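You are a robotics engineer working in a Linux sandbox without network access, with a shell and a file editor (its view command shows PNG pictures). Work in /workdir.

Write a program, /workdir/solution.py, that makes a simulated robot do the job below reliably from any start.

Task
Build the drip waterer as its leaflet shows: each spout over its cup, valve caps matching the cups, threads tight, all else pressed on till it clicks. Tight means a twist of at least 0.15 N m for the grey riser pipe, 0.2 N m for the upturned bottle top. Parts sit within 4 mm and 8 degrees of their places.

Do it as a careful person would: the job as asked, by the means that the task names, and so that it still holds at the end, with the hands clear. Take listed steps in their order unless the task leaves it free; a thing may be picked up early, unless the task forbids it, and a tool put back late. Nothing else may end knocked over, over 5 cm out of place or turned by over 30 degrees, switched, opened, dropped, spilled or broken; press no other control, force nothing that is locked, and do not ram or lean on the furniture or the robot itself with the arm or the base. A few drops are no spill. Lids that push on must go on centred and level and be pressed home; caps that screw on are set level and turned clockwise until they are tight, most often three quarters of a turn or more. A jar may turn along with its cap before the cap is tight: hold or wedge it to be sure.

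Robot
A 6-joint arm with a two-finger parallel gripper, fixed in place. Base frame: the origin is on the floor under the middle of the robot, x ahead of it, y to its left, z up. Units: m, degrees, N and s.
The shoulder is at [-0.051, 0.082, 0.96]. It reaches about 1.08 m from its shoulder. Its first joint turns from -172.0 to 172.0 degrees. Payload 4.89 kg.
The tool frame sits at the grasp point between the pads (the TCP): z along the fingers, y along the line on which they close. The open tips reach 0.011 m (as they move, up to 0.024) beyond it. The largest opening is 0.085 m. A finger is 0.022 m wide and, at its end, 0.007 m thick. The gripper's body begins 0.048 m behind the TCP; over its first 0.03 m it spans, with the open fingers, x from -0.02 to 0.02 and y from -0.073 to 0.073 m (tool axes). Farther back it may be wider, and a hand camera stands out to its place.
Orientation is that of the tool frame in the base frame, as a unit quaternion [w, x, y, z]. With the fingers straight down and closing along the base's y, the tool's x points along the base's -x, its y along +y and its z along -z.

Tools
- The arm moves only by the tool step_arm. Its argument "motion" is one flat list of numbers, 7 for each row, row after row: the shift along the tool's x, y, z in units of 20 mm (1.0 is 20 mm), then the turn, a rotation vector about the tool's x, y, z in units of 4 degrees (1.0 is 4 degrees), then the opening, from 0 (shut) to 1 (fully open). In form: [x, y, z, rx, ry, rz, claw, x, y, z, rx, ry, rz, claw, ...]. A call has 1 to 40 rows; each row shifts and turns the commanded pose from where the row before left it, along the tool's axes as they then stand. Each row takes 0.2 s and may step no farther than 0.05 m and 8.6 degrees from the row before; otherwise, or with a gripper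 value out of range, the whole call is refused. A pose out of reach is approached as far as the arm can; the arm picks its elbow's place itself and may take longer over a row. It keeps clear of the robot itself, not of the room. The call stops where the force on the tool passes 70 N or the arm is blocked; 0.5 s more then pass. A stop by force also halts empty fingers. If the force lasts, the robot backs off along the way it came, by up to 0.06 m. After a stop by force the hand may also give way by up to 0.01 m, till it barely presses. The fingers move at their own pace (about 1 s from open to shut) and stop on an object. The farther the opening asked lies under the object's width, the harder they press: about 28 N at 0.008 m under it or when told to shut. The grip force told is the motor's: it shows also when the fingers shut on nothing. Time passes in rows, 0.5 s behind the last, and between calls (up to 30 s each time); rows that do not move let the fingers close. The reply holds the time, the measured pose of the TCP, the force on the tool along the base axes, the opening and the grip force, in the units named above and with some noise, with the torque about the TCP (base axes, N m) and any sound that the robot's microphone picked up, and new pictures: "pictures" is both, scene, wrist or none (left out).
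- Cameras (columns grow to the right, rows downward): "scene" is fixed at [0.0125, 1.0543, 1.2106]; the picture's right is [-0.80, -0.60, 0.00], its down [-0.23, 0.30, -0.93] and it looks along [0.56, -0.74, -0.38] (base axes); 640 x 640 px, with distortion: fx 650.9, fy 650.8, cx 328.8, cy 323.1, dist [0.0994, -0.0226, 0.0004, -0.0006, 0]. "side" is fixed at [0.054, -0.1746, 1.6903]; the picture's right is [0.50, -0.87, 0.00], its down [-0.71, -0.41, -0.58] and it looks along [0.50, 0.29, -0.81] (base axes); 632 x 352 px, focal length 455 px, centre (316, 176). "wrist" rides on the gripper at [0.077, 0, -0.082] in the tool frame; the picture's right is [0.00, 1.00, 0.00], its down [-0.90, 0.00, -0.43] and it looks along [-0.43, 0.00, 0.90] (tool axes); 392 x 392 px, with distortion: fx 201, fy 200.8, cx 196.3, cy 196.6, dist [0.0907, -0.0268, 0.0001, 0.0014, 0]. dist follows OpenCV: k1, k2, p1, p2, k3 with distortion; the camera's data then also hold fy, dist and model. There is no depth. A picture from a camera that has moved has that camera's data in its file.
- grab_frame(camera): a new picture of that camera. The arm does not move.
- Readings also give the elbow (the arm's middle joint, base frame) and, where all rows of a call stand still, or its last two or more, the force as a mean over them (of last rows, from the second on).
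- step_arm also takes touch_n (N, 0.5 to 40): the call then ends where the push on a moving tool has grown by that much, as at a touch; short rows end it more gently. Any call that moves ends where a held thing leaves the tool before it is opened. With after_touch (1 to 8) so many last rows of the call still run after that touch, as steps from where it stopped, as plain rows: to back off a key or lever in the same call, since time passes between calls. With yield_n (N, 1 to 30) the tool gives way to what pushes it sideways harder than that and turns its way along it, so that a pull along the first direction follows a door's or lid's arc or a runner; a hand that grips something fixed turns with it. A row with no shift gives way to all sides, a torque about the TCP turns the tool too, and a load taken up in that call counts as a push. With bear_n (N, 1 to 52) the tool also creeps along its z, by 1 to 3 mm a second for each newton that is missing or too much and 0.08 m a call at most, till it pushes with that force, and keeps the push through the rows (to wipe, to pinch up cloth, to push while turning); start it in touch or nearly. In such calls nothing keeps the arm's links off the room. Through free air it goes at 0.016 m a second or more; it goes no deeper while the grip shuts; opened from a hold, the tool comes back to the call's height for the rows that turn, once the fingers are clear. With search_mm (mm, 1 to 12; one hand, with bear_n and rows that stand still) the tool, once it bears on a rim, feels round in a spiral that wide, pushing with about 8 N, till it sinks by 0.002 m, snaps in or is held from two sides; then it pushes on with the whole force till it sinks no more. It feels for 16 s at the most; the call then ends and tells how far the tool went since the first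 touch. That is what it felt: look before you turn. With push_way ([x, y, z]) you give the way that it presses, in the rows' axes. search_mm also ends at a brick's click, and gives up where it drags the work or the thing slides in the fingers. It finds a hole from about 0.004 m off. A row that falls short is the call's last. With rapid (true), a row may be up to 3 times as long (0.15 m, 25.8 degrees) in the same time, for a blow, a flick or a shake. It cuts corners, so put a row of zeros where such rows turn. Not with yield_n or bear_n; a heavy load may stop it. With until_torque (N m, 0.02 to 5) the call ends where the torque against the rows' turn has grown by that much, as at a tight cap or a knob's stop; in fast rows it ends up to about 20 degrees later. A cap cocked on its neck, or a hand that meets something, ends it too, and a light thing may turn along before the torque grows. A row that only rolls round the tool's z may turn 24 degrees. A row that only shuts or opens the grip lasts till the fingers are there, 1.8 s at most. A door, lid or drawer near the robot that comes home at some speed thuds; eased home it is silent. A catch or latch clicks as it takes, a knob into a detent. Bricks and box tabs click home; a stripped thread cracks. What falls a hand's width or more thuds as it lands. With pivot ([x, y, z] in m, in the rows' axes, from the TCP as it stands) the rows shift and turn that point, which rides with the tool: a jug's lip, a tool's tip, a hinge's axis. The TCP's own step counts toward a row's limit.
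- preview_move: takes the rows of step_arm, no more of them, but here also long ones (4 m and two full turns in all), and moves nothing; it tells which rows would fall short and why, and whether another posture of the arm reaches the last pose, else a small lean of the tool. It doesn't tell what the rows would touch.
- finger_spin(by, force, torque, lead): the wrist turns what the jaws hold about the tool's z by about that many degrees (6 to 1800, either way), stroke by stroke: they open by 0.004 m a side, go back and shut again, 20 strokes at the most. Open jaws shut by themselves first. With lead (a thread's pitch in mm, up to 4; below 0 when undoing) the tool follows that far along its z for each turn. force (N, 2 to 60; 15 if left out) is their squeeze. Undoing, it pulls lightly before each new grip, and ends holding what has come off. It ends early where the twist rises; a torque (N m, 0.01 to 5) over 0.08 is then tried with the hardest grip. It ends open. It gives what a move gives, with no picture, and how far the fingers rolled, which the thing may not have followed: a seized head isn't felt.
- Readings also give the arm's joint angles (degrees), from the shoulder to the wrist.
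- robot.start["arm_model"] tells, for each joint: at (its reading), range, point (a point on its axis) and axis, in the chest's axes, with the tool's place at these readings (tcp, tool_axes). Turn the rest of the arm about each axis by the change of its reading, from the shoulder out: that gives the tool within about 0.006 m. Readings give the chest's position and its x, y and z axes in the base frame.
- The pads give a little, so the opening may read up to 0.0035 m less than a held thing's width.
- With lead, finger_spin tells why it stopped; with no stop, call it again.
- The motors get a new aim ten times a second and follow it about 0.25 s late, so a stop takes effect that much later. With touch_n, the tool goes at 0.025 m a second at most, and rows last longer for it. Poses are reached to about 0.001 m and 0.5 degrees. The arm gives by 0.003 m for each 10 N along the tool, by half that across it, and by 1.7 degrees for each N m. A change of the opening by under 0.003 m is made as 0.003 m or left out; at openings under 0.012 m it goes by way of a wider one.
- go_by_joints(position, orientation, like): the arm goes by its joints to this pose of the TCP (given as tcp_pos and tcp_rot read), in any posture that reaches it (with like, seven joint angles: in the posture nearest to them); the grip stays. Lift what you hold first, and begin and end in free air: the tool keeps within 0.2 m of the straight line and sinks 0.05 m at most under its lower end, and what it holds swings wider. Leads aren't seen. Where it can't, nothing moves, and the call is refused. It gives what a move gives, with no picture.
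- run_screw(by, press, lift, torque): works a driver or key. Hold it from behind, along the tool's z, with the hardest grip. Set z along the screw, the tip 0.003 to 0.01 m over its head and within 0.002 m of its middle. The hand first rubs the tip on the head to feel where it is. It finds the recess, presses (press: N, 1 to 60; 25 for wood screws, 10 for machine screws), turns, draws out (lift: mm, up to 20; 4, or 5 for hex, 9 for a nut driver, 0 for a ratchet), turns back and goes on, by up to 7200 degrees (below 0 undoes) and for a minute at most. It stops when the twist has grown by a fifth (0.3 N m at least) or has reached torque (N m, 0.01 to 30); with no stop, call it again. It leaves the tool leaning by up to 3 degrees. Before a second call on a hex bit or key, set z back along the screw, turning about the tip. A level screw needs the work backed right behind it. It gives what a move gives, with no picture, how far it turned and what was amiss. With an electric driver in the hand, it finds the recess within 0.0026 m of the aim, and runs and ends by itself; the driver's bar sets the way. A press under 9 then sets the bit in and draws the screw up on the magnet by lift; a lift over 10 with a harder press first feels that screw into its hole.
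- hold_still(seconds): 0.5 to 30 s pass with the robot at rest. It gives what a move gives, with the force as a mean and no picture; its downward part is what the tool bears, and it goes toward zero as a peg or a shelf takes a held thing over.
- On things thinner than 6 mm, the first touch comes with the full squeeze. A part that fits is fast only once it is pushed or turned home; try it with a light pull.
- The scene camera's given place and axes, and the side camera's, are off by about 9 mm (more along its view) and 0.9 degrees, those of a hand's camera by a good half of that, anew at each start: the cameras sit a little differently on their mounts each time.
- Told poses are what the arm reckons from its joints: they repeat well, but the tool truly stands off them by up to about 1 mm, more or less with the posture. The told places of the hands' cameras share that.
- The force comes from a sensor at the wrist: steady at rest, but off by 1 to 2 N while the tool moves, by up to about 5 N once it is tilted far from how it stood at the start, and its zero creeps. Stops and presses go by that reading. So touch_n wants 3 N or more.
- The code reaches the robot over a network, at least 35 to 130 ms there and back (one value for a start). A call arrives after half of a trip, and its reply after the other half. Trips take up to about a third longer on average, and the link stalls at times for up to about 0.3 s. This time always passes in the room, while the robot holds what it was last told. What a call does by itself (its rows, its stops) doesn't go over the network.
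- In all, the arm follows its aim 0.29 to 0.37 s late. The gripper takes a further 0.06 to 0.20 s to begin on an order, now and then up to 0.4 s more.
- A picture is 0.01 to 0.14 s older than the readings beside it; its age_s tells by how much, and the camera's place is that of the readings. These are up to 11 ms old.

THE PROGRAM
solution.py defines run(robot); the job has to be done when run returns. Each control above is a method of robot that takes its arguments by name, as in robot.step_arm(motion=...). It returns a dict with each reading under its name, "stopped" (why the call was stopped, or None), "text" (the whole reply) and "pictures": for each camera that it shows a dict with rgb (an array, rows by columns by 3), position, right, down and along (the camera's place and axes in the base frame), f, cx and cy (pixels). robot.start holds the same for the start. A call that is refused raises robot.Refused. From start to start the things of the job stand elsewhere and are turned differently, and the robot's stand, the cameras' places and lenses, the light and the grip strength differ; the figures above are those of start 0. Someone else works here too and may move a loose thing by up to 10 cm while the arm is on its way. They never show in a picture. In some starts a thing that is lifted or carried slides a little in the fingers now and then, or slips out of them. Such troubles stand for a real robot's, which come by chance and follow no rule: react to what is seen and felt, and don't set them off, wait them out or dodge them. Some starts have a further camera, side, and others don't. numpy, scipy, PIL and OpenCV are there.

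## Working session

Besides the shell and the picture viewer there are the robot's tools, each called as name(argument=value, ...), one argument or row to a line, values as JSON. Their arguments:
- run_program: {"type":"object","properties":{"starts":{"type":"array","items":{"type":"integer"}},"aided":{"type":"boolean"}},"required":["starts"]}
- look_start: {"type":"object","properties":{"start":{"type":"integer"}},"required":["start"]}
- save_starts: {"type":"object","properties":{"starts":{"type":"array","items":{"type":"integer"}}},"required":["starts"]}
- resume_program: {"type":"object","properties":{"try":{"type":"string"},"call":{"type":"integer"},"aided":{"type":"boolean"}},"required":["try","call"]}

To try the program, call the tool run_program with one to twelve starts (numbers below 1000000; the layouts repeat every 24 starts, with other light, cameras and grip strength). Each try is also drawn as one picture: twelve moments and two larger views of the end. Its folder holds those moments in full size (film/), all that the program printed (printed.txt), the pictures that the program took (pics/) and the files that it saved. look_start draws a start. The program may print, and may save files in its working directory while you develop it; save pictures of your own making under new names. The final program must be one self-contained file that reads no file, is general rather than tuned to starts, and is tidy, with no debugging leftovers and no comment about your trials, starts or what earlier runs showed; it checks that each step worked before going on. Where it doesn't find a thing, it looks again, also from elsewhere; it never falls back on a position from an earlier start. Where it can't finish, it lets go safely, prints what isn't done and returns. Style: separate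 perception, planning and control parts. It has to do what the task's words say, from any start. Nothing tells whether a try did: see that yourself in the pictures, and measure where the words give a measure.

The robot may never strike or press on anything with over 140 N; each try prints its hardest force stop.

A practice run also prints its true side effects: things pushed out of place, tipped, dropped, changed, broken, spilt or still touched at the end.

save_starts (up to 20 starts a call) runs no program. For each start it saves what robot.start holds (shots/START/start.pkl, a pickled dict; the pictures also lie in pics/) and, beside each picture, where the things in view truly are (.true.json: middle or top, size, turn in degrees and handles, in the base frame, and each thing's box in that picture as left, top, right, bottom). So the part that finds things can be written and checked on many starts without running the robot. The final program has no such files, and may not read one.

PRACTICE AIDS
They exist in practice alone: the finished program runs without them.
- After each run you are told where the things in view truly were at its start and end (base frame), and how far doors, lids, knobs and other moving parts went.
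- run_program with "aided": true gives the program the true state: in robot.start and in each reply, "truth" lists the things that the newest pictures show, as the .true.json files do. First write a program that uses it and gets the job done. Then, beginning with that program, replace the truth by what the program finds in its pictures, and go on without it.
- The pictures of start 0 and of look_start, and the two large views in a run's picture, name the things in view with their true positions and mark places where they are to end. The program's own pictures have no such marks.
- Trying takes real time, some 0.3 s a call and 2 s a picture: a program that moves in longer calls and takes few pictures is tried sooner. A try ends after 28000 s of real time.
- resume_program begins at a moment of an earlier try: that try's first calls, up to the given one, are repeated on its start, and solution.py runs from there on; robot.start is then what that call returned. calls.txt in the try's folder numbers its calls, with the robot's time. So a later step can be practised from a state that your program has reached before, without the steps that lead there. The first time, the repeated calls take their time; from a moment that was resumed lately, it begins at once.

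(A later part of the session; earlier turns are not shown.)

```bash
cd /workdir; cat src/h_skills.py
```

```text
def probes(capture, reach=(0.006, 0.003)):
    """Offsets across and along the fingers' line whose captures cover an ellipse, the likeliest first."""
    grid = np.array([(i + j % 2 / 2, 0.866 * j) for i in range(-4, 5) for j in range(-3, 4)]) * 1.7 * capture
    spread = np.linalg.norm(grid / reach, axis=1)
    return grid[np.argsort(spread, kind="stable")][:(spread < 1).sum()]


class Hand:
    """Moves through the known scene and handles the parts, with a check on each step."""

    def __init__(self, arm, planner):
        self.arm, self.planner, self.scene = arm, planner, planner.scene
        self.part, self.hold, self.origin, self.width = None, None, None, 0.0

    def move(self, poses, **options):
        """Follows the poses and tells whether it got to their end. A lost part is reckoned to be straight below."""
        finished = self.arm.follow(poses, **options)
        part = self.part
        if part is not None:
            part.pose = self.arm.pose @ self.hold
            if self.arm.opening < 0.5 * self.width or "left the tool" in str(self.arm.reading["stopped"]):
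                part.pose = shift(*(part.centre - apply(self.origin, part.kind.centre))[:2]) @ self.origin
                self.part = None
                raise Trouble("it slipped out of the fingers")
        return finished

    def go(self, end, step=0.02):
        """A short straight move through free air."""
        if not self.move(line(self.arm.aim, end, step) + [end]):
            raise Trouble("the arm was stopped")

    def feel(self, end, force, step=0.0015):
        """A slow straight move; tells whether it ended at a touch."""
        return not self.move(line(self.arm.aim, end, step), touch_n=force)

    def space(self, opening):
        return Space(self.planner.obstacles(self.part), opening, self.part, self.hold)

    def travel(self, end, opening=None):
        """Goes to the pose by a clear way, if there is one."""
        low = self.part is not None and all(thing.pose is not None for thing in self.scene.things)
        floor = self.scene.level + (CARRY_HEIGHT if low else TRAVEL_HEIGHT)
        for path in itertools.islice(self.space(opening or self.arm.opening).routes(self.arm.aim, end, floor), 5):
            if self.arm.reaches(path):
                self.arm.asked = opening or self.arm.asked
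                if not self.move(path + [end]):
                    raise Trouble("the arm was stopped on its way")
                return True
        return False

    def reach_one_of(self, options, pose_of, tries=8):
        """Travels to the first of the options that there is a way to, and gives that option."""
        for option in itertools.islice(options, tries):
            if self.travel(*pose_of(option)):
                return option
        raise Trouble("the arm finds no way there")

    def close_on(self, part, tool, width):
        """Goes in along the fingers and shuts them on the part."""
        self.go(tool @ shift(z=min((inverse(tool) @ self.arm.aim)[2, 3], 0)))
        if self.feel(tool, 8, step=0.005):
            raise Trouble("the fingers met something")
        self.width = self.arm.grip(0)
        if abs(self.width - width) > 0.002 + 0.04 * width:
            raise Trouble("the fingers did not get hold of it")
        self.part, self.hold, self.origin = part, inverse(tool) @ part.pose, part.pose

    def lift(self):
        """Raises the held part till it is well clear of what it stood on or in."""
        space, poses = self.space(self.width), [raised(self.arm.aim, share * LIFT) for share in (0.5, 0.67, 0.83, 1)]
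        self.go(next((pose for pose in poses if space.hand_gaps(pose).min(initial=1) > 0.012), poses[-1]), step=0.01)

    def release(self, opening=None):
        self.arm.grip(opening or self.width + RELEASE)
        self.part = None

    def back_off(self):
        self.go(self.arm.aim @ shift(z=-BACK_OFF), step=0.012)

    def down(self):
        """The way down in the tool's axes."""
        return [float(v) for v in -self.arm.aim[2, :3]]

    def touch_down(self, tool, joint):
        """Lowers the held part towards that pose till it touches, and gives the height at which it did."""
        self.go(raised(tool, joint.entry + 0.005), step=0.01)
        self.feel(raised(tool, -0.003), joint.force, step=0.001)
        DEBUG("lowered", ((self.arm.pose - tool)[:3, 3] * 1000).round(1), self.arm.reading["ft_force"])
        return self.arm.pose[2, 3] - tool[2, 3]

    def lower(self, tool, joint):
        """Lowers the held part onto its seat, trying round about where it meets a rim; tells whether it slid on.

        A thread takes its part in by so little that a touch beside it first has to gauge the part's height.
        """
        sideways = unit(tool[:3, 1] * [1, 1, 0])
        if joint.fixing == "screw":
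            beside = shift(*0.0125 * sideways) @ tool
            error = np.clip(self.touch_down(beside, joint) - joint.entry, -0.003, 0.006)
            self.hold, tool = inverse(raised(tool, error)) @ tool @ self.hold, raised(tool, error)
            self.go(raised(beside, error + joint.entry + 0.005), step=0.01)
        touches = []
        for across, aside in probes(joint.capture):
            target = shift(*across * np.cross(sideways, Z) + aside * sideways) @ tool
            touches.append((self.touch_down(target, joint), target))
            if touches[-1][0] < joint.play:
                return True
            self.go(raised(target, joint.entry + 0.005), step=0.01)
            (deepest, hole), (rim, _) = min(touches, key=first), max(touches, key=first)
            if rim - deepest > 0.7 * joint.entry:
                return self.touch_down(hole, joint) < deepest + 0.002
        return False

    def push_home(self):
        """Pushes down ever harder until there is a click; tells whether there was one."""
        for force in (22, 40):
            if not self.arm.clicked:
                self.feel(raised(self.arm.aim, -0.008 - 0.0003 * force), force)
                DEBUG("pushed", force, self.arm.pose[:3, 3].round(4), self.arm.sounds)
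        if not self.arm.clicked:
            self.move([self.arm.aim] * 8, bear_n=52, push_way=self.down())
            DEBUG("borne", self.arm.pose[:3, 3].round(4), self.arm.sounds, self.arm.reading["ft_force"])
            self.move([self.arm.aim] * 5, bear_n=2, push_way=self.down())
        return self.arm.clicked

    def press(self, part):
        """Presses the part home with the shut fingertips; tells whether it clicked."""
        self.arm.grip(0)
        self.arm.sounds.clear()
        _, tool = self.reach_one_of(self.planner.pressings(part), lambda option: [raised(option[1], 0.012)])
        if not self.feel(raised(tool, -0.008), 5):
            raise Trouble("it is not there to be pressed")
        DEBUG("top", ((self.arm.pose - tool)[:3, 3] * 1000).round(1))
        clicked = self.push_home()
        self.go(raised(tool, 0.03), step=0.01)
        return clicked

    def screw(self, part, seat):
        """Turns the part clockwise, stroke by stroke, until it is tight; a cocked thread is undone and begun anew."""
        strokes, opening = self.planner.strokes(part)
        if len(strokes) < 4:
            raise Trouble("there is no room to turn it")
        self.reach_one_of([strokes[0]], lambda tool: [tool @ shift(z=-BACK_OFF), opening])
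        if self.feel(strokes[0], 5, step=0.005):
            raise Trouble("the fingers met something")
        count = int(np.ceil(MOST_TURNING / STROKE_STEP / (len(strokes) - 1)))
        tight = any(self.stroke(part, strokes, opening) for _ in range(count))
        home = part.pose[2, 3] - seat[2, 3] < 0.004
        if tight and not home:
            for _ in range(count // 3):
                self.stroke(part, strokes[::-1], opening, undoing=True)
        self.back_off()
        if not (tight and home):
            raise Trouble("its thread is cocked" if tight else "it does not get tight")

    def stroke(self, part, tools, opening, undoing=False):
        """Grips the part at the first of the poses and turns it through them; tells whether it got tight."""
        def nearest():
            return int(np.argmin([gap(tool, self.arm.aim)[1] for tool in tools]))

        if nearest():
            self.move([*tools[nearest()::-1], tools[0]])
        unloaded = self.arm.reading["torque"][2]
        if abs(self.arm.grip(0) - part.kind.grips[0][1]) > 0.006:
            raise Trouble("the fingers did not get hold of it")
        start, tight = self.arm.pose[2, 3], False
        for limit in [0.6] if undoing else [0.08, 0.1, 0.12, 0.14]:
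            if tight or nearest() > len(tools) - 3:
                break
            ahead = [raised(tool, self.arm.aim[2, 3] - tool[2, 3]) for tool in tools[nearest() + 1:]]
            if not self.move(ahead, bear_n=2 if undoing else 5, push_way=self.down(), until_torque=limit):
                tight = not undoing and self.tighten(part, unloaded, (len(tools) + 1 - nearest()) * STROKE_STEP)
        DEBUG("stroke", nearest(), round((start - self.arm.pose[2, 3]) * 1000, 1), "over seat", round((part.pose - self.scene.goal(part))[2, 3] * 1000 - (start - self.arm.pose[2, 3]) * 1000, 1), unloaded, self.arm.reading["torque"], self.arm.reading["ft_force"])
        part.pose = raised(part.pose, self.arm.pose[2, 3] - start)
        self.arm.grip(opening)
        return tight

    def tighten(self, part, unloaded, room):
        """Turns on in small steps until the twist is well over what the thread needs; tells whether it got there."""
        axis, aim, twists = shift(*part.pose[:3, 3]), self.arm.aim, []
        for angle in range(2, room + 1, 2):
            self.move([axis @ turn(Z, -angle) @ inverse(axis) @ aim] * 2)
            twists.append(self.arm.reading["torque"][2] - unloaded)
            if twists[-1] > part.joint.torque + 0.08 or (len(twists) > 5 and max(twists[-4:]) < 0.085):
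                break
        DEBUG("twists", np.round(twists, 2))
        return max(twists) > part.joint.torque + 0.04


class Scout:
    """Takes the camera to where it sees a thing, and keeps the scene up to date."""

    def __init__(self, hand):
        self.hand, self.arm, self.planner, self.scene = hand, hand.arm, hand.planner, hand.scene
        self.camera = Camera(self.arm.reading["pictures"]["wrist"])

    def look(self):
        return View(self.camera, self.arm.photograph(), self.arm.opening)

    def look_at(self, thing, target, distance, wishes):
        """A view of the target for each wish of (yaw, pitch) that can be met more or less."""
        views = []
        for wish in wishes:
            fresh = (tool for tool in self.planner.viewpoints(thing, target, distance, *wish)
                     if all(gap(tool, view.tool)[1] > 25 for view in views))
            if any(self.hand.travel(tool) for tool in itertools.islice(fresh, 8)):
                views.append(self.look())
        return views

    def look_from(self, tools):
        """Views from poses high over everything."""
        views = []
        for tool in tools:
            path = swing(self.arm.aim, tool)
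            if path is not None and self.arm.reaches(path):
                self.hand.move(path + [tool])
                views.append(self.look())
        return views

    def sweep(self, height, across=(0.5,)):
        """Views of the whole table, in rows along it."""
        (x0, y0), (x1, y1) = self.scene.low, self.scene.high
        views = []
        for share in across:
            row = np.linspace(y0 + 0.12, y1 - 0.12, int((y1 - y0) / 0.7 / height))
            for y in row if self.arm.aim[1, 3] < row.mean() else row[::-1]:
                tools = (flat(*(1 - pull) * np.array([x0 + share * (x1 - x0), y]), self.scene.level + height)
                         @ FLIP @ turn(Y, -3) for pull in (0, 0.08, 0.16))
                if any(joints_for(tool) is not None and self.hand.travel(tool) for tool in tools):
                    views.append(self.look())
        return views

    def find_table(self):
        self.arm.grip(MAX_OPENING)
        height = max(self.arm.aim[2, 3], SHOULDER[2] + 0.12)
        self.hand.go(raised(self.arm.aim, height - self.arm.aim[2, 3]))
        for bearings in ((60, 30, 0, -30), (-60, -15, 15, 45, 90)):
            views = self.look_from(flat(*SHOULDER[:2], height, bearing) @ shift(0.46) @ FLIP @ turn(Y, 5)
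                                   for bearing in bearings)
            if self.scene.find_table(views, np.arange(0.4, SHOULDER[2], 0.02)):
                return views
        raise Trouble("the table is not to be seen")

    def survey(self):
        """Finds the table and all things on it, and calibrates the camera's mount on the base."""
        scene, base = self.scene, self.scene.base
        views = self.find_table()
        for across in ((0.5,), (0.3, 0.6)):
            views += self.sweep(0.34, across)
            if scene.find_base(views):
                break
        else:
            raise Trouble("the base is not to be seen")
        scene.settle(scene.leaflet, scene.search(scene.leaflet, scene.plan_view(views, 0.006)))
        views += self.look_at(base, base.centre, 0.31, ((-110, 0), (-55, -15), (0, -30), (0, 15), (55, -15), (110, 0)))
        scene.calibrate(views)
        scene.find_things(views)
        for thing in scene.things:
            if thing.quality < thing.kind.sure:
                with contextlib.suppress(Trouble):
                    self.locate(thing)

    def inspect(self, thing, pose, upset=False):
        """Looks closely at where the thing is thought to be, and gives the best fit thereabouts with its views."""
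        centre, distance = apply(pose, thing.kind.centre), max(0.22, 0.1 + thing.kind.radius)
        views = self.look_at(thing, centre, distance, ((-70, -15), (70, -15), (0, 0)))
        row = self.scene.refine(thing, pose, views, upset)
        DEBUG("confirm", thing.name, round(row[0], 2), "moved", (row[1][:3, 3] - pose[:3, 3]).round(4), ERR(thing, row[1]))
        return row

    def search_plans(self, thing, views):
        """Maps to search in: round where the thing last was, then of the whole table, from new views as needed."""
        cell = 0.006 if thing.kind.radius > 0.1 else 0.003
        if thing.pose is not None:
            around = thing.centre
            yield self.scene.plan_view(views, cell, around, 0.15)
            yield self.scene.plan_view(self.look_at(thing, around, 0.36, ((0, 0), (-100, 0), (100, 0))), cell, around, 0.3)
        yield self.scene.plan_view(self.sweep(0.34), cell)
        yield self.scene.plan_view(self.sweep(0.2, (0.25, 0.55, 0.8)), cell)

    def sightings(self, thing):
        """Close looks at the places where the thing may be: first where it was, then wherever the pictures suggest."""
        scene, views, empty = self.scene, [], []
        if thing.pose is not None:
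            row = self.inspect(thing, thing.pose, thing.upset)
            views = row[2]
            yield row
        if scene.is_on_rack(thing):
            before = thing.pose
            with contextlib.suppress(Trouble):
                self.locate(scene.rack)
            if apart(SPOUT, before, thing.pose) > 0.002:
                yield self.inspect(thing, thing.pose, thing.upset)
        for plan in self.search_plans(thing, views):
            for _ in range(2):
                quality, pose, _ = scene.search(thing, plan, empty, upset=True)
                DEBUG("searched for", thing.name, round(quality, 2), None if pose is None else pose[:3, 2:].T.round(3).tolist())
                if quality < 0.2:
                    break
                row = self.inspect(thing, pose, upset=True)
                yield row
                nearby = scene.plan_view(row[2], plan.cell, apply(pose, thing.kind.centre), thing.kind.radius + 0.04)
                yield scene.search(thing, nearby, upset=True)
                empty.append(thing.kind.solids.moved(pose).grown(0.01))

    def locate(self, thing):
        """Finds the thing; where no sighting is sure, the best one has to do."""
        rows = []
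        for row in self.sightings(thing):
            if self.scene.settle(thing, row, thing.kind.sure):
                return
            rows.append(row)
        if not rows or not self.scene.settle(thing, max(rows, key=first), 0.3):
            thing.pose = None
            raise Trouble("it is not to be found")

    def still_there(self, thing, view):
        """The thing's pose as this view has it, or None if it is no longer where it was."""
        pose = self.scene.checked(thing, view)
        DEBUG("check", thing.name, None if pose is None else ((pose - thing.pose)[:3, 3] * 1000).round(1), ERR(thing, pose))
        return pose

    def sees_in_place(self, part):
        """Whether the part shows at its place, from here or else from close by."""
        if self.still_there(part, self.look()) is not None:
            return True
        return self.confirms(part, self.inspect(part, part.pose))

    def confirms(self, part, row):
        return row[0] > 0.25 and self.scene.is_seated(part, row[1])

    def review(self):
        """Looks the waterer over, and unmarks the parts that show to be out of their places."""
        scene, base = self.scene, self.scene.base
        views = self.look_at(base, base.centre + 0.05 * Z, 0.32, ((-90, -15), (0, -15), (90, -15)))
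        scene.settle(base, scene.refine(base, base.pose, views))
        for part in scene.parts:
            near = scene.views_of(part, part.pose, views) if part.fixed else []
            if near and not self.confirms(part, scene.try_pose(part, part.pose, near)):
                DEBUG("doubt", part.name, round(scene.try_pose(part, part.pose, near)[0], 2))
                part.fixed = self.confirms(part, self.inspect(part, part.pose))
```

```bash
cd /workdir; cat src/e_perceive.py src/e_scene.py
```

```text
class Thing:
    """A part or a piece of furniture, with its pose and how well the pictures bore that out.

    upset: it may have fallen over. clicked: it was heard to click home. fixed: it is in its place for good.
    """

    def __init__(self, name, kind, place=None, joint=None, beneath=None):
        self.name, self.kind, self.place, self.joint, self.beneath = name, kind, place, joint, beneath
        self.pose, self.quality = None, 0.0
        self.upset = self.clicked = self.fixed = False

    @property
    def solids(self):
        return self.kind.solids.moved(self.pose)

    @property
    def centre(self):
        return apply(self.pose, self.kind.centre)


def visible(kind, pose, view, others, trace):
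    """For each shape, what trace(shape, eye) gives, kept where the view shows it, in the model's frame."""
    back = inverse(pose)
    eye = apply(back, view.eye)
    screen = Solids.join([others, view.hand]).moved(back)
    found = []
    for shape in kind.shapes:
        columns = trace(shape, eye)
        keep = view.camera.inside(view.project(apply(pose, columns[0])))
        rest = Solids.join([screen, *(s.solids for s in kind.shapes if s is not shape)])
        keep[keep] = ~rest.hide(columns[0][keep] + 0.003 * unit(eye - columns[0][keep]), eye)
        found.append([column[keep] for column in columns])
    return found


def outline(kind, pose, view, others):
    """The points of the outline that the view shows, with their tangents, weights and colours."""
    traced = visible(kind, pose, view, others, lambda shape, eye: shape.outline(eye))
    colours = np.repeat([shape.colour for shape in kind.shapes], [len(row[0]) for row in traced])
    points, tangents, weights = (np.concatenate(column) for column in zip(*traced))
    return [column[weights > 0] for column in (points, tangents, weights, colours)]


def skin(kind, pose, view, others):
    traced = visible(kind, pose, view, others, lambda shape, eye: [shape.skin(eye)])
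    return [(shape.colour, points) for shape, (points,) in zip(kind.shapes, traced) if len(points)]


SLIDING = np.eye(6)[[0, 1, 5]]
LEVEL = np.eye(6)[[0, 1, 2, 5]]
FREE = np.eye(6)


def fit(kind, pose, views, others, freedom, reaches=(3, 2, 1.5), calibrate=False, by_colour=False):
    """Moves the model, by the twists in freedom about its centre, till its outline lies on the pictures' edges.

    With calibrate the correction of the camera's mount is fitted along with it, helped by the open fingertips.
    With by_colour the borders of the model's colours stand in for the edges: less exact, but found from afar.
    """
    camera, count = views[0].camera, len(freedom) + 6 * calibrate
    stiffness = np.r_[np.abs(freedom) @ [1e4, 1e4, 1e4, 10, 10, 10], [1e4, 1e4, 1e4, 1e3, 1e3, 1e3] * calibrate]

    def changed(x):
        centre = shift(*apply(pose, kind.centre))
        moved = centre @ twist(x[:len(freedom)] @ freedom) @ inverse(centre) @ pose
        return moved, camera.correction @ twist(x[len(freedom):]) if calibrate else camera.correction

    def misses(x):
        moved, correction = changed(x)
        frames = [view.told @ correction for view, *_ in found]
        frames = [inverse(frame) @ (view.tool if points is tips else moved) for frame, (view, points, *_) in zip(frames, found)]
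        return np.concatenate([((camera.pixels(apply(frame, points)) - edge) * normal).sum(axis=1)
                               for frame, (_, points, edge, normal, _) in zip(frames, found)])

    traced, traced_at, (tips, tip_runs) = None, pose, fingertip_edges()
    for reach in reaches:
        if traced is None or gap(pose, traced_at)[0] > 0.004 or gap(pose, traced_at)[1] > 3:
            traced, traced_at = [(view, *outline(kind, pose, view, others)) for view in views], pose
        found = []
        for view, points, tangents, weights, colours in traced:
            if len(points):
                placed = apply(pose, points), tangents @ pose[:3, :3].T, reach
                edge, normal, _, strength = view.borders(*placed, colours) if by_colour else view.edges(*placed)
                found.append((view, points, edge, normal, weights * strength))
            if calibrate and reach <= 4:
                edge, normal, _, strength = view.edges(apply(view.tool, tips), tip_runs @ view.tool[:3, :3].T, reach)
                found.append((view, tips, edge, normal, 0.5 * strength))
        if not found:
            break
        miss, x = misses(np.zeros(count)), np.zeros(count)
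        slopes = np.stack([(misses(step) - miss) / 1e-5 for step in np.eye(count) * 1e-5], axis=1)
        trust = np.concatenate([row[-1] for row in found]) * (np.abs(slopes).max(axis=1) < 1e5)
        for scale in reach * np.array([1, 0.6, 0.4, 0.25, 0.2, 0.2]):
            weight = trust / (1 + ((miss + slopes @ x) / scale) ** 2)
            x = -np.linalg.solve(slopes.T @ (slopes * weight[:, None]) + np.diag(stiffness), slopes.T @ (weight * miss))
        pose, camera.correction = changed(x)
    return pose


def agreement(kind, pose, views, others):
    """The share of the outline that lies on edges, the share of the skin in its colour, and how much shows."""
    edge_sum = edge_count = colour_sum = colour_count = 0.0
    for view in views:
        points, tangents, weights, _ = outline(kind, pose, view, others)
        if len(points):
            _, _, offset, strength = view.edges(apply(pose, points), tangents @ pose[:3, :3].T, 3)
            edge_sum += weights @ (np.minimum(2 * strength, 1) * np.exp(-(offset / 1.2) ** 2))
            edge_count += weights.sum()
        for colour, points in skin(kind, pose, view, others):
            colour_sum += view.likeness(colour, view.project(apply(pose, points))).sum()
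            colour_count += len(points)
    return edge_sum / (edge_count + 1e-9), colour_sum / (colour_count + 1e-9), edge_count


def apart(kind, pose, other):
    """How far two poses of a part differ at its ends."""
    ends = np.r_[[(0, 0, 0), kind.top * Z], kind.spheres[:, :3] * ([0, 0, 1] if kind.symmetric else 1)]
    return np.linalg.norm(apply(pose, ends) - apply(other, ends), axis=1).max()


class PlanView:
    """Maps of where a colour lies at a given height, fused from several views."""

    def __init__(self, views, low, high, cell):
        self.views, self.cell, self.sighted, self.shares = views, cell, {}, {}
        axes = (np.arange(a, b, cell) for a, b in zip(low, high))
        self.grid = np.stack(np.meshgrid(*axes, [0.0], indexing="ij"), axis=-1)[:, :, 0]

    def sightings(self, z):
        """For each view the cells that it shows, their pixels and their weights."""
        if z not in self.sighted:
            points, rows = self.grid + z * Z, []
            for view in self.views:
                pixels = view.project(points).astype(np.float32)
                seen = view.camera.inside(pixels) & (sample(view.camera.past_hand(view.opening_mm), pixels) > 0.99)
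                if seen.any():
                    distance = np.linalg.norm(view.eye - points[seen], axis=1)
                    rows.append((view, seen, pixels[seen], (view.eye[2] - z) ** 2 / distance ** 4))
            self.sighted = {z: rows}
        return self.sighted[z]

    def share(self, colour, z):
        if (colour, z) not in self.shares:
            total, weights = np.zeros((2, *self.grid.shape[:2]), np.float32)
            for view, seen, pixels, weight in self.sightings(z):
                total[seen] += weight * view.likeness(colour, pixels)
                weights[seen] += weight
            self.shares[colour, z] = total / (weights + 1e-6)
        return self.shares[colour, z]

    def slim_share(self, colour, z, width):
        """The same without the patches that are too broad for a thing of that width."""
        if (colour, z, width) not in self.shares:
            size = int((1.3 * width + 0.015) / self.cell) | 1
            self.shares[colour, z, width] = cv2.morphologyEx(self.share(colour, z), cv2.MORPH_TOPHAT, np.ones((size, size)))
        return self.shares[colour, z, width]

    def matches(self, kind, pose, layers, level):
        """A map of how well the model, so turned and on a face at that level, fits the colours."""
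        reach = np.ceil((kind.radius + 0.015) / self.cell)
        steps = np.arange(-reach, reach + 1) * self.cell
        window = np.stack(np.meshgrid(steps, steps, [0.0], indexing="ij"), axis=-1).reshape(-1, 3)
        score = 1.0
        for colour, height in layers:
            distance = kind.colours[colour].moved(pose).distance(window + height * Z).reshape(len(steps), -1)
            inside, around = distance < 0.001, (distance > 0.006) & (distance < 0.015)
            kernel = inside / inside.sum() - 0.8 * around / around.sum()
            slim = self.slim_share(colour, level + height, kind.width)
            response = cv2.filter2D(slim, -1, kernel, borderType=cv2.BORDER_CONSTANT)
            score = score * np.maximum(response, 0) ** (1 / len(layers))
        return score

    def candidates(self, kind, level, taken, count):
        """The scores and the resting poses that fit the colours best, the best first."""
        found = []
        for rest, layers, yaw_step in (row for row in kind.rests if row[1]):
            poses = [turn(Z, yaw) @ rest for yaw in np.arange(0, 360, yaw_step)]
            scores = np.array([self.matches(kind, pose, layers, level) for pose in poses])
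            best = scores.max(axis=0)
            cells = best > 0.08
            best[cells] *= taken.distance(self.grid[cells] + (level + layers[0][1]) * Z) > 0
            peaks = (best == cv2.dilate(best, np.ones((9, 9)))) & (best > 0.08)
            for i, j in np.argwhere(peaks)[np.argsort(-best[peaks])[:count]]:
                k = scores[:, i, j].argmax()
                for pose in [poses[k], poses[k - len(poses) // 2]][:len(poses)]:
                    found.append((best[i, j], shift(*self.grid[i, j] + level * Z) @ pose))
        return sorted(found, key=lambda row: -row[0])

    def volumes(self, kind, level, taken):
        """For each colour of the model, how surely it fills the cells over the table that are not taken."""
        layers = []
        for z in level + np.arange(0, 0.13, self.cell):
            shares = np.array([self.slim_share(colour, z, kind.width) for colour in kind.colours]) ** 2
            cells = shares.max(axis=0) > 0.1
            near = taken.only(np.abs(taken.poses[:, 2, 3] - z) < taken.halves.max(axis=1) + 0.005)
            shares[:, cells] *= near.distance(self.grid[cells] + z * Z) > 0.002
            layers.append(shares)
            self.shares.clear()
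        return np.stack(layers, axis=-1)

    def tumbled(self, kind, level, taken, count):
        """The same for any attitude and height: the best of many random guesses, each improved step by step."""
        volumes, origin = self.volumes(kind, level, taken), self.grid[0, 0] + level * Z
        clouds = [shape.solids.spheres()[:, :3] - kind.centre for shape in kind.shapes]
        clouds = [cloud[::len(cloud) // 16 + 1] for cloud in clouds]
        points, sizes = np.concatenate(clouds), [len(cloud) for cloud in clouds]
        colours = np.repeat([list(kind.colours).index(shape.colour) for shape in kind.shapes], sizes)
        weights = np.repeat(np.array(sizes) ** -0.5, sizes)
        random = np.random.default_rng(0)

        def scores(turns, centres):
            cells = np.rint((points @ turns.transpose(0, 2, 1) + centres[:, None] - origin) / self.cell).astype(int)
            within = np.clip(cells, 0, np.array(volumes.shape[1:]) - 1)
            values = volumes[(colours, *within.transpose(2, 0, 1))] * (cells == within).all(axis=2) - (cells[..., 2] < 0)
            return values @ weights / weights.sum()

        def jitter(number, spread):
            return Rotation.from_rotvec(random.normal(0, 1, (number, 3)) * spread).as_matrix()

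        main, number = np.bincount(colours).argmax(), 30000
        odds = volumes[main].ravel().astype(float) ** 3 + 1e-12
        anchors = np.unravel_index(random.choice(len(odds), number, p=odds / odds.sum()), volumes.shape[1:])
        rests = np.array([rest[:3, :3] for rest, _, _ in kind.rests])
        turns = jitter(number, 9 * Z) @ jitter(number, random.choice([0.1, 0.1, 2], (number, 1))) @ random.choice(rests, number)
        arms = np.einsum("nij,nj->ni", turns, random.choice(points[colours == main], number))
        centres = origin + np.transpose(anchors) * self.cell - arms
        best = np.argsort(-scores(turns, centres))[:300]
        for spread in np.geomspace(1, 0.15, 10):
            turns, centres = np.repeat(turns[best], 24, axis=0), np.repeat(centres[best], 24, axis=0)
            spreads = spread * (np.arange(len(turns)) % 24 > 0)[:, None]
            turns, centres = jitter(len(turns), 0.15 * spreads) @ turns, centres + random.normal(0, 0.004, centres.shape) * spreads
            values = scores(turns, centres)
            best = values.reshape(-1, 24).argmax(axis=1) + np.arange(0, len(turns), 24)
        found = []
        for i in best[np.argsort(-values[best])]:
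            pose = np.eye(4)
            pose[:3] = np.c_[turns[i], centres[i] - turns[i] @ kind.centre]
            if len(found) < count and values[i] > 0.1 and all(apart(kind, pose, other) > 0.02 for _, other in found):
                found.append((values[i], pose))
        return found


def turned_to_handle(kind, pose, views, others):
    """The cup's pose, turned to where its handle stands out from its body."""
    body, handle = Solids.join(shape.solids for shape in kind.shapes[:-1]).grown(0.001).moved(pose), kind.shapes[-1]
    poses = [pose @ turn(Z, yaw) for yaw in range(0, 360, 4)]
    points = np.concatenate([apply(turned, handle.points) for turned in poses])
    total, count = np.zeros((2, len(points)))
    for view in views:
        pixels = view.project(points)
        seen = view.camera.inside(pixels) & ~body.hide(points + 0.1 * unit(points - view.eye), view.eye)
        seen &= ~Solids.join([others, view.hand]).hide(points, view.eye)
        total += seen * view.likeness(handle.colour, pixels)
        count += seen
    return poses[np.argmax(total.reshape(len(poses), -1).sum(axis=1) / (count.reshape(len(poses), -1).sum(axis=1) + 4))]


def hole_down(kind, pose, views, others):
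    """The cap's pose, turned over if its dark hole shows at the wrong end."""
    def darkness(end):
        total, count = 0.02, 0.1
        spots = apply(end, Lathe.spin(np.repeat([[0.0012, 0], [0.0078, 0]], 8, axis=0), np.arange(16) * np.pi / 4))
        for view in views:
            facing, pixels = -end[:3, 2] @ unit(view.eye - end[:3, 3]), view.project(spots)
            hidden = Solids.join([others, view.hand]).hide(spots + 0.003 * unit(view.eye - spots), view.eye)
            if facing > 0.2 and view.camera.inside(pixels).all() and not hidden.any():
                middle, ring = np.median(sample(view.image, pixels).mean(axis=1).reshape(2, 8), axis=1)
                total, count = total + facing * (1 - middle / (ring + 1)), count + facing
        return total / count

    DEBUG("ends", round(darkness(pose), 2), round(darkness(pose @ shift(z=kind.top) @ FLIP), 2))
    return max(pose, pose @ shift(z=kind.top) @ FLIP, key=darkness)


class Scene:
    """What is known of the table and of the things on it."""

    def __init__(self):
        self.base, self.rack = Thing("base", BASE), Thing("spout rack", RACK)
        self.block, self.leaflet = Thing("block", BLOCK), Thing("leaflet", LEAFLET)
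        self.parts = [Thing(*step) for step in leaflet_steps()]
        self.things = [self.base, self.leaflet, self.rack, self.block, *self.parts]
        self.level, self.low, self.high = 0.0, None, None

    @property
    def room(self):
        """The table, and the wall behind it with its window sill."""
        (x0, y0), (x1, y1), z = self.low, self.high, self.level
        return Solids.join([cuboid((x0, x1), (y0, y1), (z - 0.1, z)), cuboid((x1, x1 + 0.1), (-2, 2), (0, z + 0.2)),
                            cuboid((x1 + 0.02, x1 + 0.1), (-2, 2), (0, 2)),
                            cuboid((x1 - 0.046, x1 + 0.1), (-2, 2), (z + 0.175, z + 0.213))])

    def solids(self, *without):
        return Solids.join(thing.solids for thing in self.things if thing.pose is not None and thing not in without)

    def goal(self, part):
        return self.base.pose @ part.place

    def is_seated(self, part, pose):
        """Whether the part at that pose is on its seat, though it may not be home yet."""
        off = inverse(self.goal(part)) @ pose
        turned = angle_between(off[:3, 2], Z) if part.kind.symmetric else gap(off, np.eye(4))[1]
        return np.hypot(*off[:2, 3]) < 0.003 and -0.003 < off[2, 3] < part.joint.play + 0.001 and turned < 7

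    def find_table(self, views, levels):
        """Takes the level at which the views agree best about the table, and the table's extent there."""
        plan = PlanView(views, (-0.1, -1.0), (1.3, 1.3), 0.01)

        def blur(z):
            share = plan.share("table", z)[sum(row[1].astype(int) for row in plan.sightings(z)) > 1]
            return (share @ (1 - share) + 1) / (share.sum() + 1)

        self.level = min(levels, key=blur)
        mask = cv2.morphologyEx(np.uint8(plan.share("table", self.level) > 0.5), cv2.MORPH_OPEN, np.ones((3, 3)))
        count, labels, stats, _ = cv2.connectedComponentsWithStats(mask)
        if count > 1:
            cells = plan.grid[labels == 1 + stats[1:, cv2.CC_STAT_AREA].argmax()][:, :2]
            self.low, self.high = cells.min(axis=0) - 0.005, cells.max(axis=0) + 0.005
        return count > 1

    def plan_view(self, views, cell, around=SHOULDER, reach=9.0):
        """A plan view of the whole table, or of that reach round a point."""
        centre = np.clip(around[:2], self.low, self.high)
        return PlanView(views, np.maximum(centre - reach, self.low), np.minimum(centre + reach, self.high), cell)

    def views_of(self, thing, pose, views, count=5):
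        """The nearest views that show the thing at that pose."""
        centre, others = apply(pose, thing.kind.centre[None]), self.solids(thing)

        def shows(view):
            return (view.camera.inside(view.project(centre))[0]
                    and not Solids.join([others, view.hand]).hide(centre + 0.02 * unit(view.eye - centre), view.eye)[0])

        return sorted(filter(shows, views), key=lambda view: np.linalg.norm(view.eye - centre))[:count]

    def quality(self, thing, pose, views):
        """From 0 to 1, how well the views bear the pose out. A lying part must not be sunk in other things."""
        others = self.solids(thing)
        edges, colours, amount = agreement(thing.kind, pose, views, others)
        sunk = (others.distance(apply(pose, thing.kind.spheres[:, :3])) < 0).mean() if pose[2, 2] < 0.9 else 0
        return edges * np.sqrt(colours) * amount / (amount + 5) * (1 - sunk)

    def try_pose(self, thing, pose, views, freedom=SLIDING):
        """Fits the thing from that pose on; gives the fit's quality, the pose and the views used."""
        kind, others = thing.kind, self.solids(thing)
        if not views:
            return 0.0, pose, views
        if kind is not SPOUT:
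            reaches = (10, 8, 6, 4) if freedom is FREE or thing.joint is None else (6, 4)
            pose = fit(kind, pose, views, others, freedom, reaches, by_colour=True)
        pose = fit(kind, pose, views, others, freedom, (4, 3, 2, 1.5) if kind is SPOUT else (3, 2, 1.5))
        if thing.name.endswith("cup"):
            pose = fit(kind, turned_to_handle(kind, pose, views, others), views, others, freedom, (2, 1.5))
        return self.quality(thing, pose, views), pose, views

    def rests_near(self, part, pose):
        """The poses near that one in which the part would rest, each with the freedom that is left to it.

        An upset cap gets all of its attitudes, for it looks much alike in them.
        """
        kind, centre = part.kind, apply(pose, part.kind.centre)
        for rest, _, _ in kind.rests[:2] if kind is not SPOUT else [(UPRIGHT, [], 0), kind.rests[0]]:
            up = pose[:3, :3] @ apply(turn(Z, heading(pose[2, :3]) - heading(rest[2, :3])), rest[2, :3])
            options = [turn(unit(np.cross(up, Z)), angle_between(up, Z)) @ pose] * (angle_between(up, Z) < 20)
            if part.name.endswith("cap"):
                options = [turn(Z, yaw) @ rest for yaw in range(0, 180, 30 if rest[2, 3] else 180)]
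            for option in options:
                option = shift(*centre - apply(option, kind.centre)) @ option
                drop = option[2, 3] - self.level - rest[2, 3]
                yield (raised(option, -drop), SLIDING) if abs(drop) < 0.004 else (option, LEVEL)

    def refine(self, thing, pose, views, upset=False):
        """Like try_pose, for a part that may also lie propped up on something, or anyhow if it is upset."""
        kind = thing.kind
        if thing.joint is None or not (upset or kind in (BOTTLE, PIPE, STRAINER)):
            return self.try_pose(thing, pose, views)
        free = self.try_pose(thing, pose, views, FREE)
        starts = [start for near in [pose, free[1]][:1 + (apart(kind, pose, free[1]) > 0.003)]
                  for start in self.rests_near(thing, near)]
        row = max((self.try_pose(thing, start, views, freedom) for start, freedom in starts), key=first,
                  default=(0.0, pose, views))
        free = max(free, self.try_pose(thing, row[1], views, FREE), key=first)
        margin = 0.1 if free[1][2, 2] > 0.7 else 0.04
        clearly = free[0] > row[0] + margin and (not starts or apart(kind, row[1], free[1]) > 0.003)
        if clearly and bottom(kind.spheres, free[1]) > self.level - (0.003 if kind.symmetric else 0.008):
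            row = free
        if thing.name.endswith("cap"):
            return row[0], hole_down(kind, row[1], views, self.solids(thing)), views
        return row

    def search(self, thing, plan, empty=(), tries=6, upset=False):
        """The best fit among the places where the colours suit the thing, but for those known to be empty."""
        taken, upset = Solids.join([self.solids(thing), *empty]), upset and thing.joint is not None
        best = 0.0, None, []
        for method in (plan.candidates, plan.tumbled)[:1 + upset]:
            found = method(thing.kind, self.level, taken, tries)
            for score, pose in found[:tries]:
                if best[0] > thing.kind.sure + 0.1 and score < 0.75 * found[0][0]:
                    break
                best = max(best, self.refine(thing, pose, self.views_of(thing, pose, plan.views), upset), key=first)
        return best

    def is_perched(self, part):
        """Whether it is a round part that lies on another thing, from where it could roll away."""
        return (part.kind in (BOTTLE, PIPE) and part.pose is not None and abs(part.pose[2, 2]) < 0.5
                and part.centre[2] > self.level + part.kind.rests[1][0][2, 3] + 0.005)

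    def is_on_rack(self, part):
        return part.kind is SPOUT and not part.fixed and part.pose is not None and self.rack.pose is not None \
            and any(apart(SPOUT, part.pose, along(peg[:3, 3], Z) @ turn(Z, heading(part.pose[:3, 0]))) < 0.008
                    for peg in pegs_of(self.rack.pose))

    def settle(self, thing, row, least=0.25):
        """Takes a fit that is good enough as the thing's pose; the base and the rack take their parts along."""
        quality, pose = row[:2]
        if quality <= least:
            return False
        if thing is self.rack and thing.pose is not None:
            pose = min(pose, pose @ RACK_TURNED, key=lambda option: gap(option, thing.pose)[1])
        for part in self.parts:
            if thing is self.base and part.fixed or thing is self.rack and self.is_on_rack(part):
                part.pose = pose @ inverse(thing.pose) @ part.pose
        thing.quality, thing.pose = quality, pose
        return True

    def find_base(self, views):
        self.find_table(views, self.level + np.arange(-0.06, 0.061, 0.01))
        _, pose, near = self.search(self.base, self.plan_view(views, 0.006), tries=2)
        if pose is None:
            return False
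        pose = fit(BASE, pose, near, Solids(), LEVEL, (10, 8, 6, 4, 3, 2, 1.5), calibrate=True)
        self.level = pose[2, 3]
        return self.settle(self.base, (self.quality(self.base, pose, near), pose))

    def calibrate(self, views):
        """Fits the base and the camera's mount together; the base also gives the table's true level."""
        near = self.views_of(self.base, self.base.pose, views, 12)
        pose = fit(BASE, self.base.pose, near, self.solids(self.base), LEVEL, (6, 4, 4, 3, 2, 1.5, 1.5), calibrate=True)
        self.settle(self.base, (self.quality(self.base, pose, near), pose), 0)
        self.find_table(views, [pose[2, 3]])

    def find_things(self, views):
        """Finds the large things first, since they hide the small ones, and the block anew behind the bottle."""
        coarse, fine = self.plan_view(views, 0.006), self.plan_view(views, 0.003)
        loose = sorted((part for part in self.parts if part.kind is not SPOUT), key=lambda part: -part.kind.radius)
        for thing in (self.leaflet, self.rack, self.block, *loose):
            found = self.settle(thing, self.search(thing, coarse if thing.kind.radius > 0.05 else fine))
            if found and thing is self.rack:
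                self.find_spouts(views)
        if self.block.pose is not None:
            starts = [self.block.pose @ turn(Z, yaw) for yaw in (0, -10, 10, -20, 20)]
            near = self.views_of(self.block, self.block.pose, views)
            self.settle(self.block, max((self.try_pose(self.block, pose, near) for pose in starts), key=first))
        DEBUG("survey", [(t.name, round(t.quality, 2), ERR(t, t.pose)) for t in self.things])

    def find_spouts(self, views):
        """The spouts stand on the pegs of the rack, which looks much the same from either side without them."""
        spouts = [part for part in self.parts if part.kind is SPOUT]
        racks = [self.rack.pose, self.rack.pose @ RACK_TURNED]
        self.rack.pose = None
        rows = [[self.try_pose(spouts[0], peg, self.views_of(spouts[0], peg, views)) for peg in pegs_of(rack)]
                for rack in racks]
        side = np.argmax([sum(row[0] for row in pegs) for pegs in rows])
        self.rack.pose = racks[side]
        for spout, row in zip(spouts, rows[side]):
            self.settle(spout, row, 0.15)

    def checked(self, thing, view):
        """The thing's pose with the small correction that one view can give, or None if the view shows it gone."""
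        others = self.solids(thing)
        freedom = SLIDING if thing.kind is BASE or thing.pose[2, 2] < 0.9 else SLIDING[:2]
        if agreement(thing.kind, thing.pose, [view], others)[2] < 15:
            return thing.pose
        pose = fit(thing.kind, thing.pose, [view], others, freedom, (4, 3, 2, 1.5))
        before, after = self.quality(thing, thing.pose, [view]), self.quality(thing, pose, [view])
        moved = np.linalg.norm(apply(pose, thing.kind.centre) - thing.centre)
        DEBUG("checked", round(before, 2), round(after, 2), round(moved * 1000, 1))
        if moved < 0.0015 and after > max(before + (0 if thing.kind is BASE else 0.1), 0.25):
            return pose
        return thing.pose if before > max(after - 0.15, 0.2) or (after > 0.25 and moved < 0.003) else None
```

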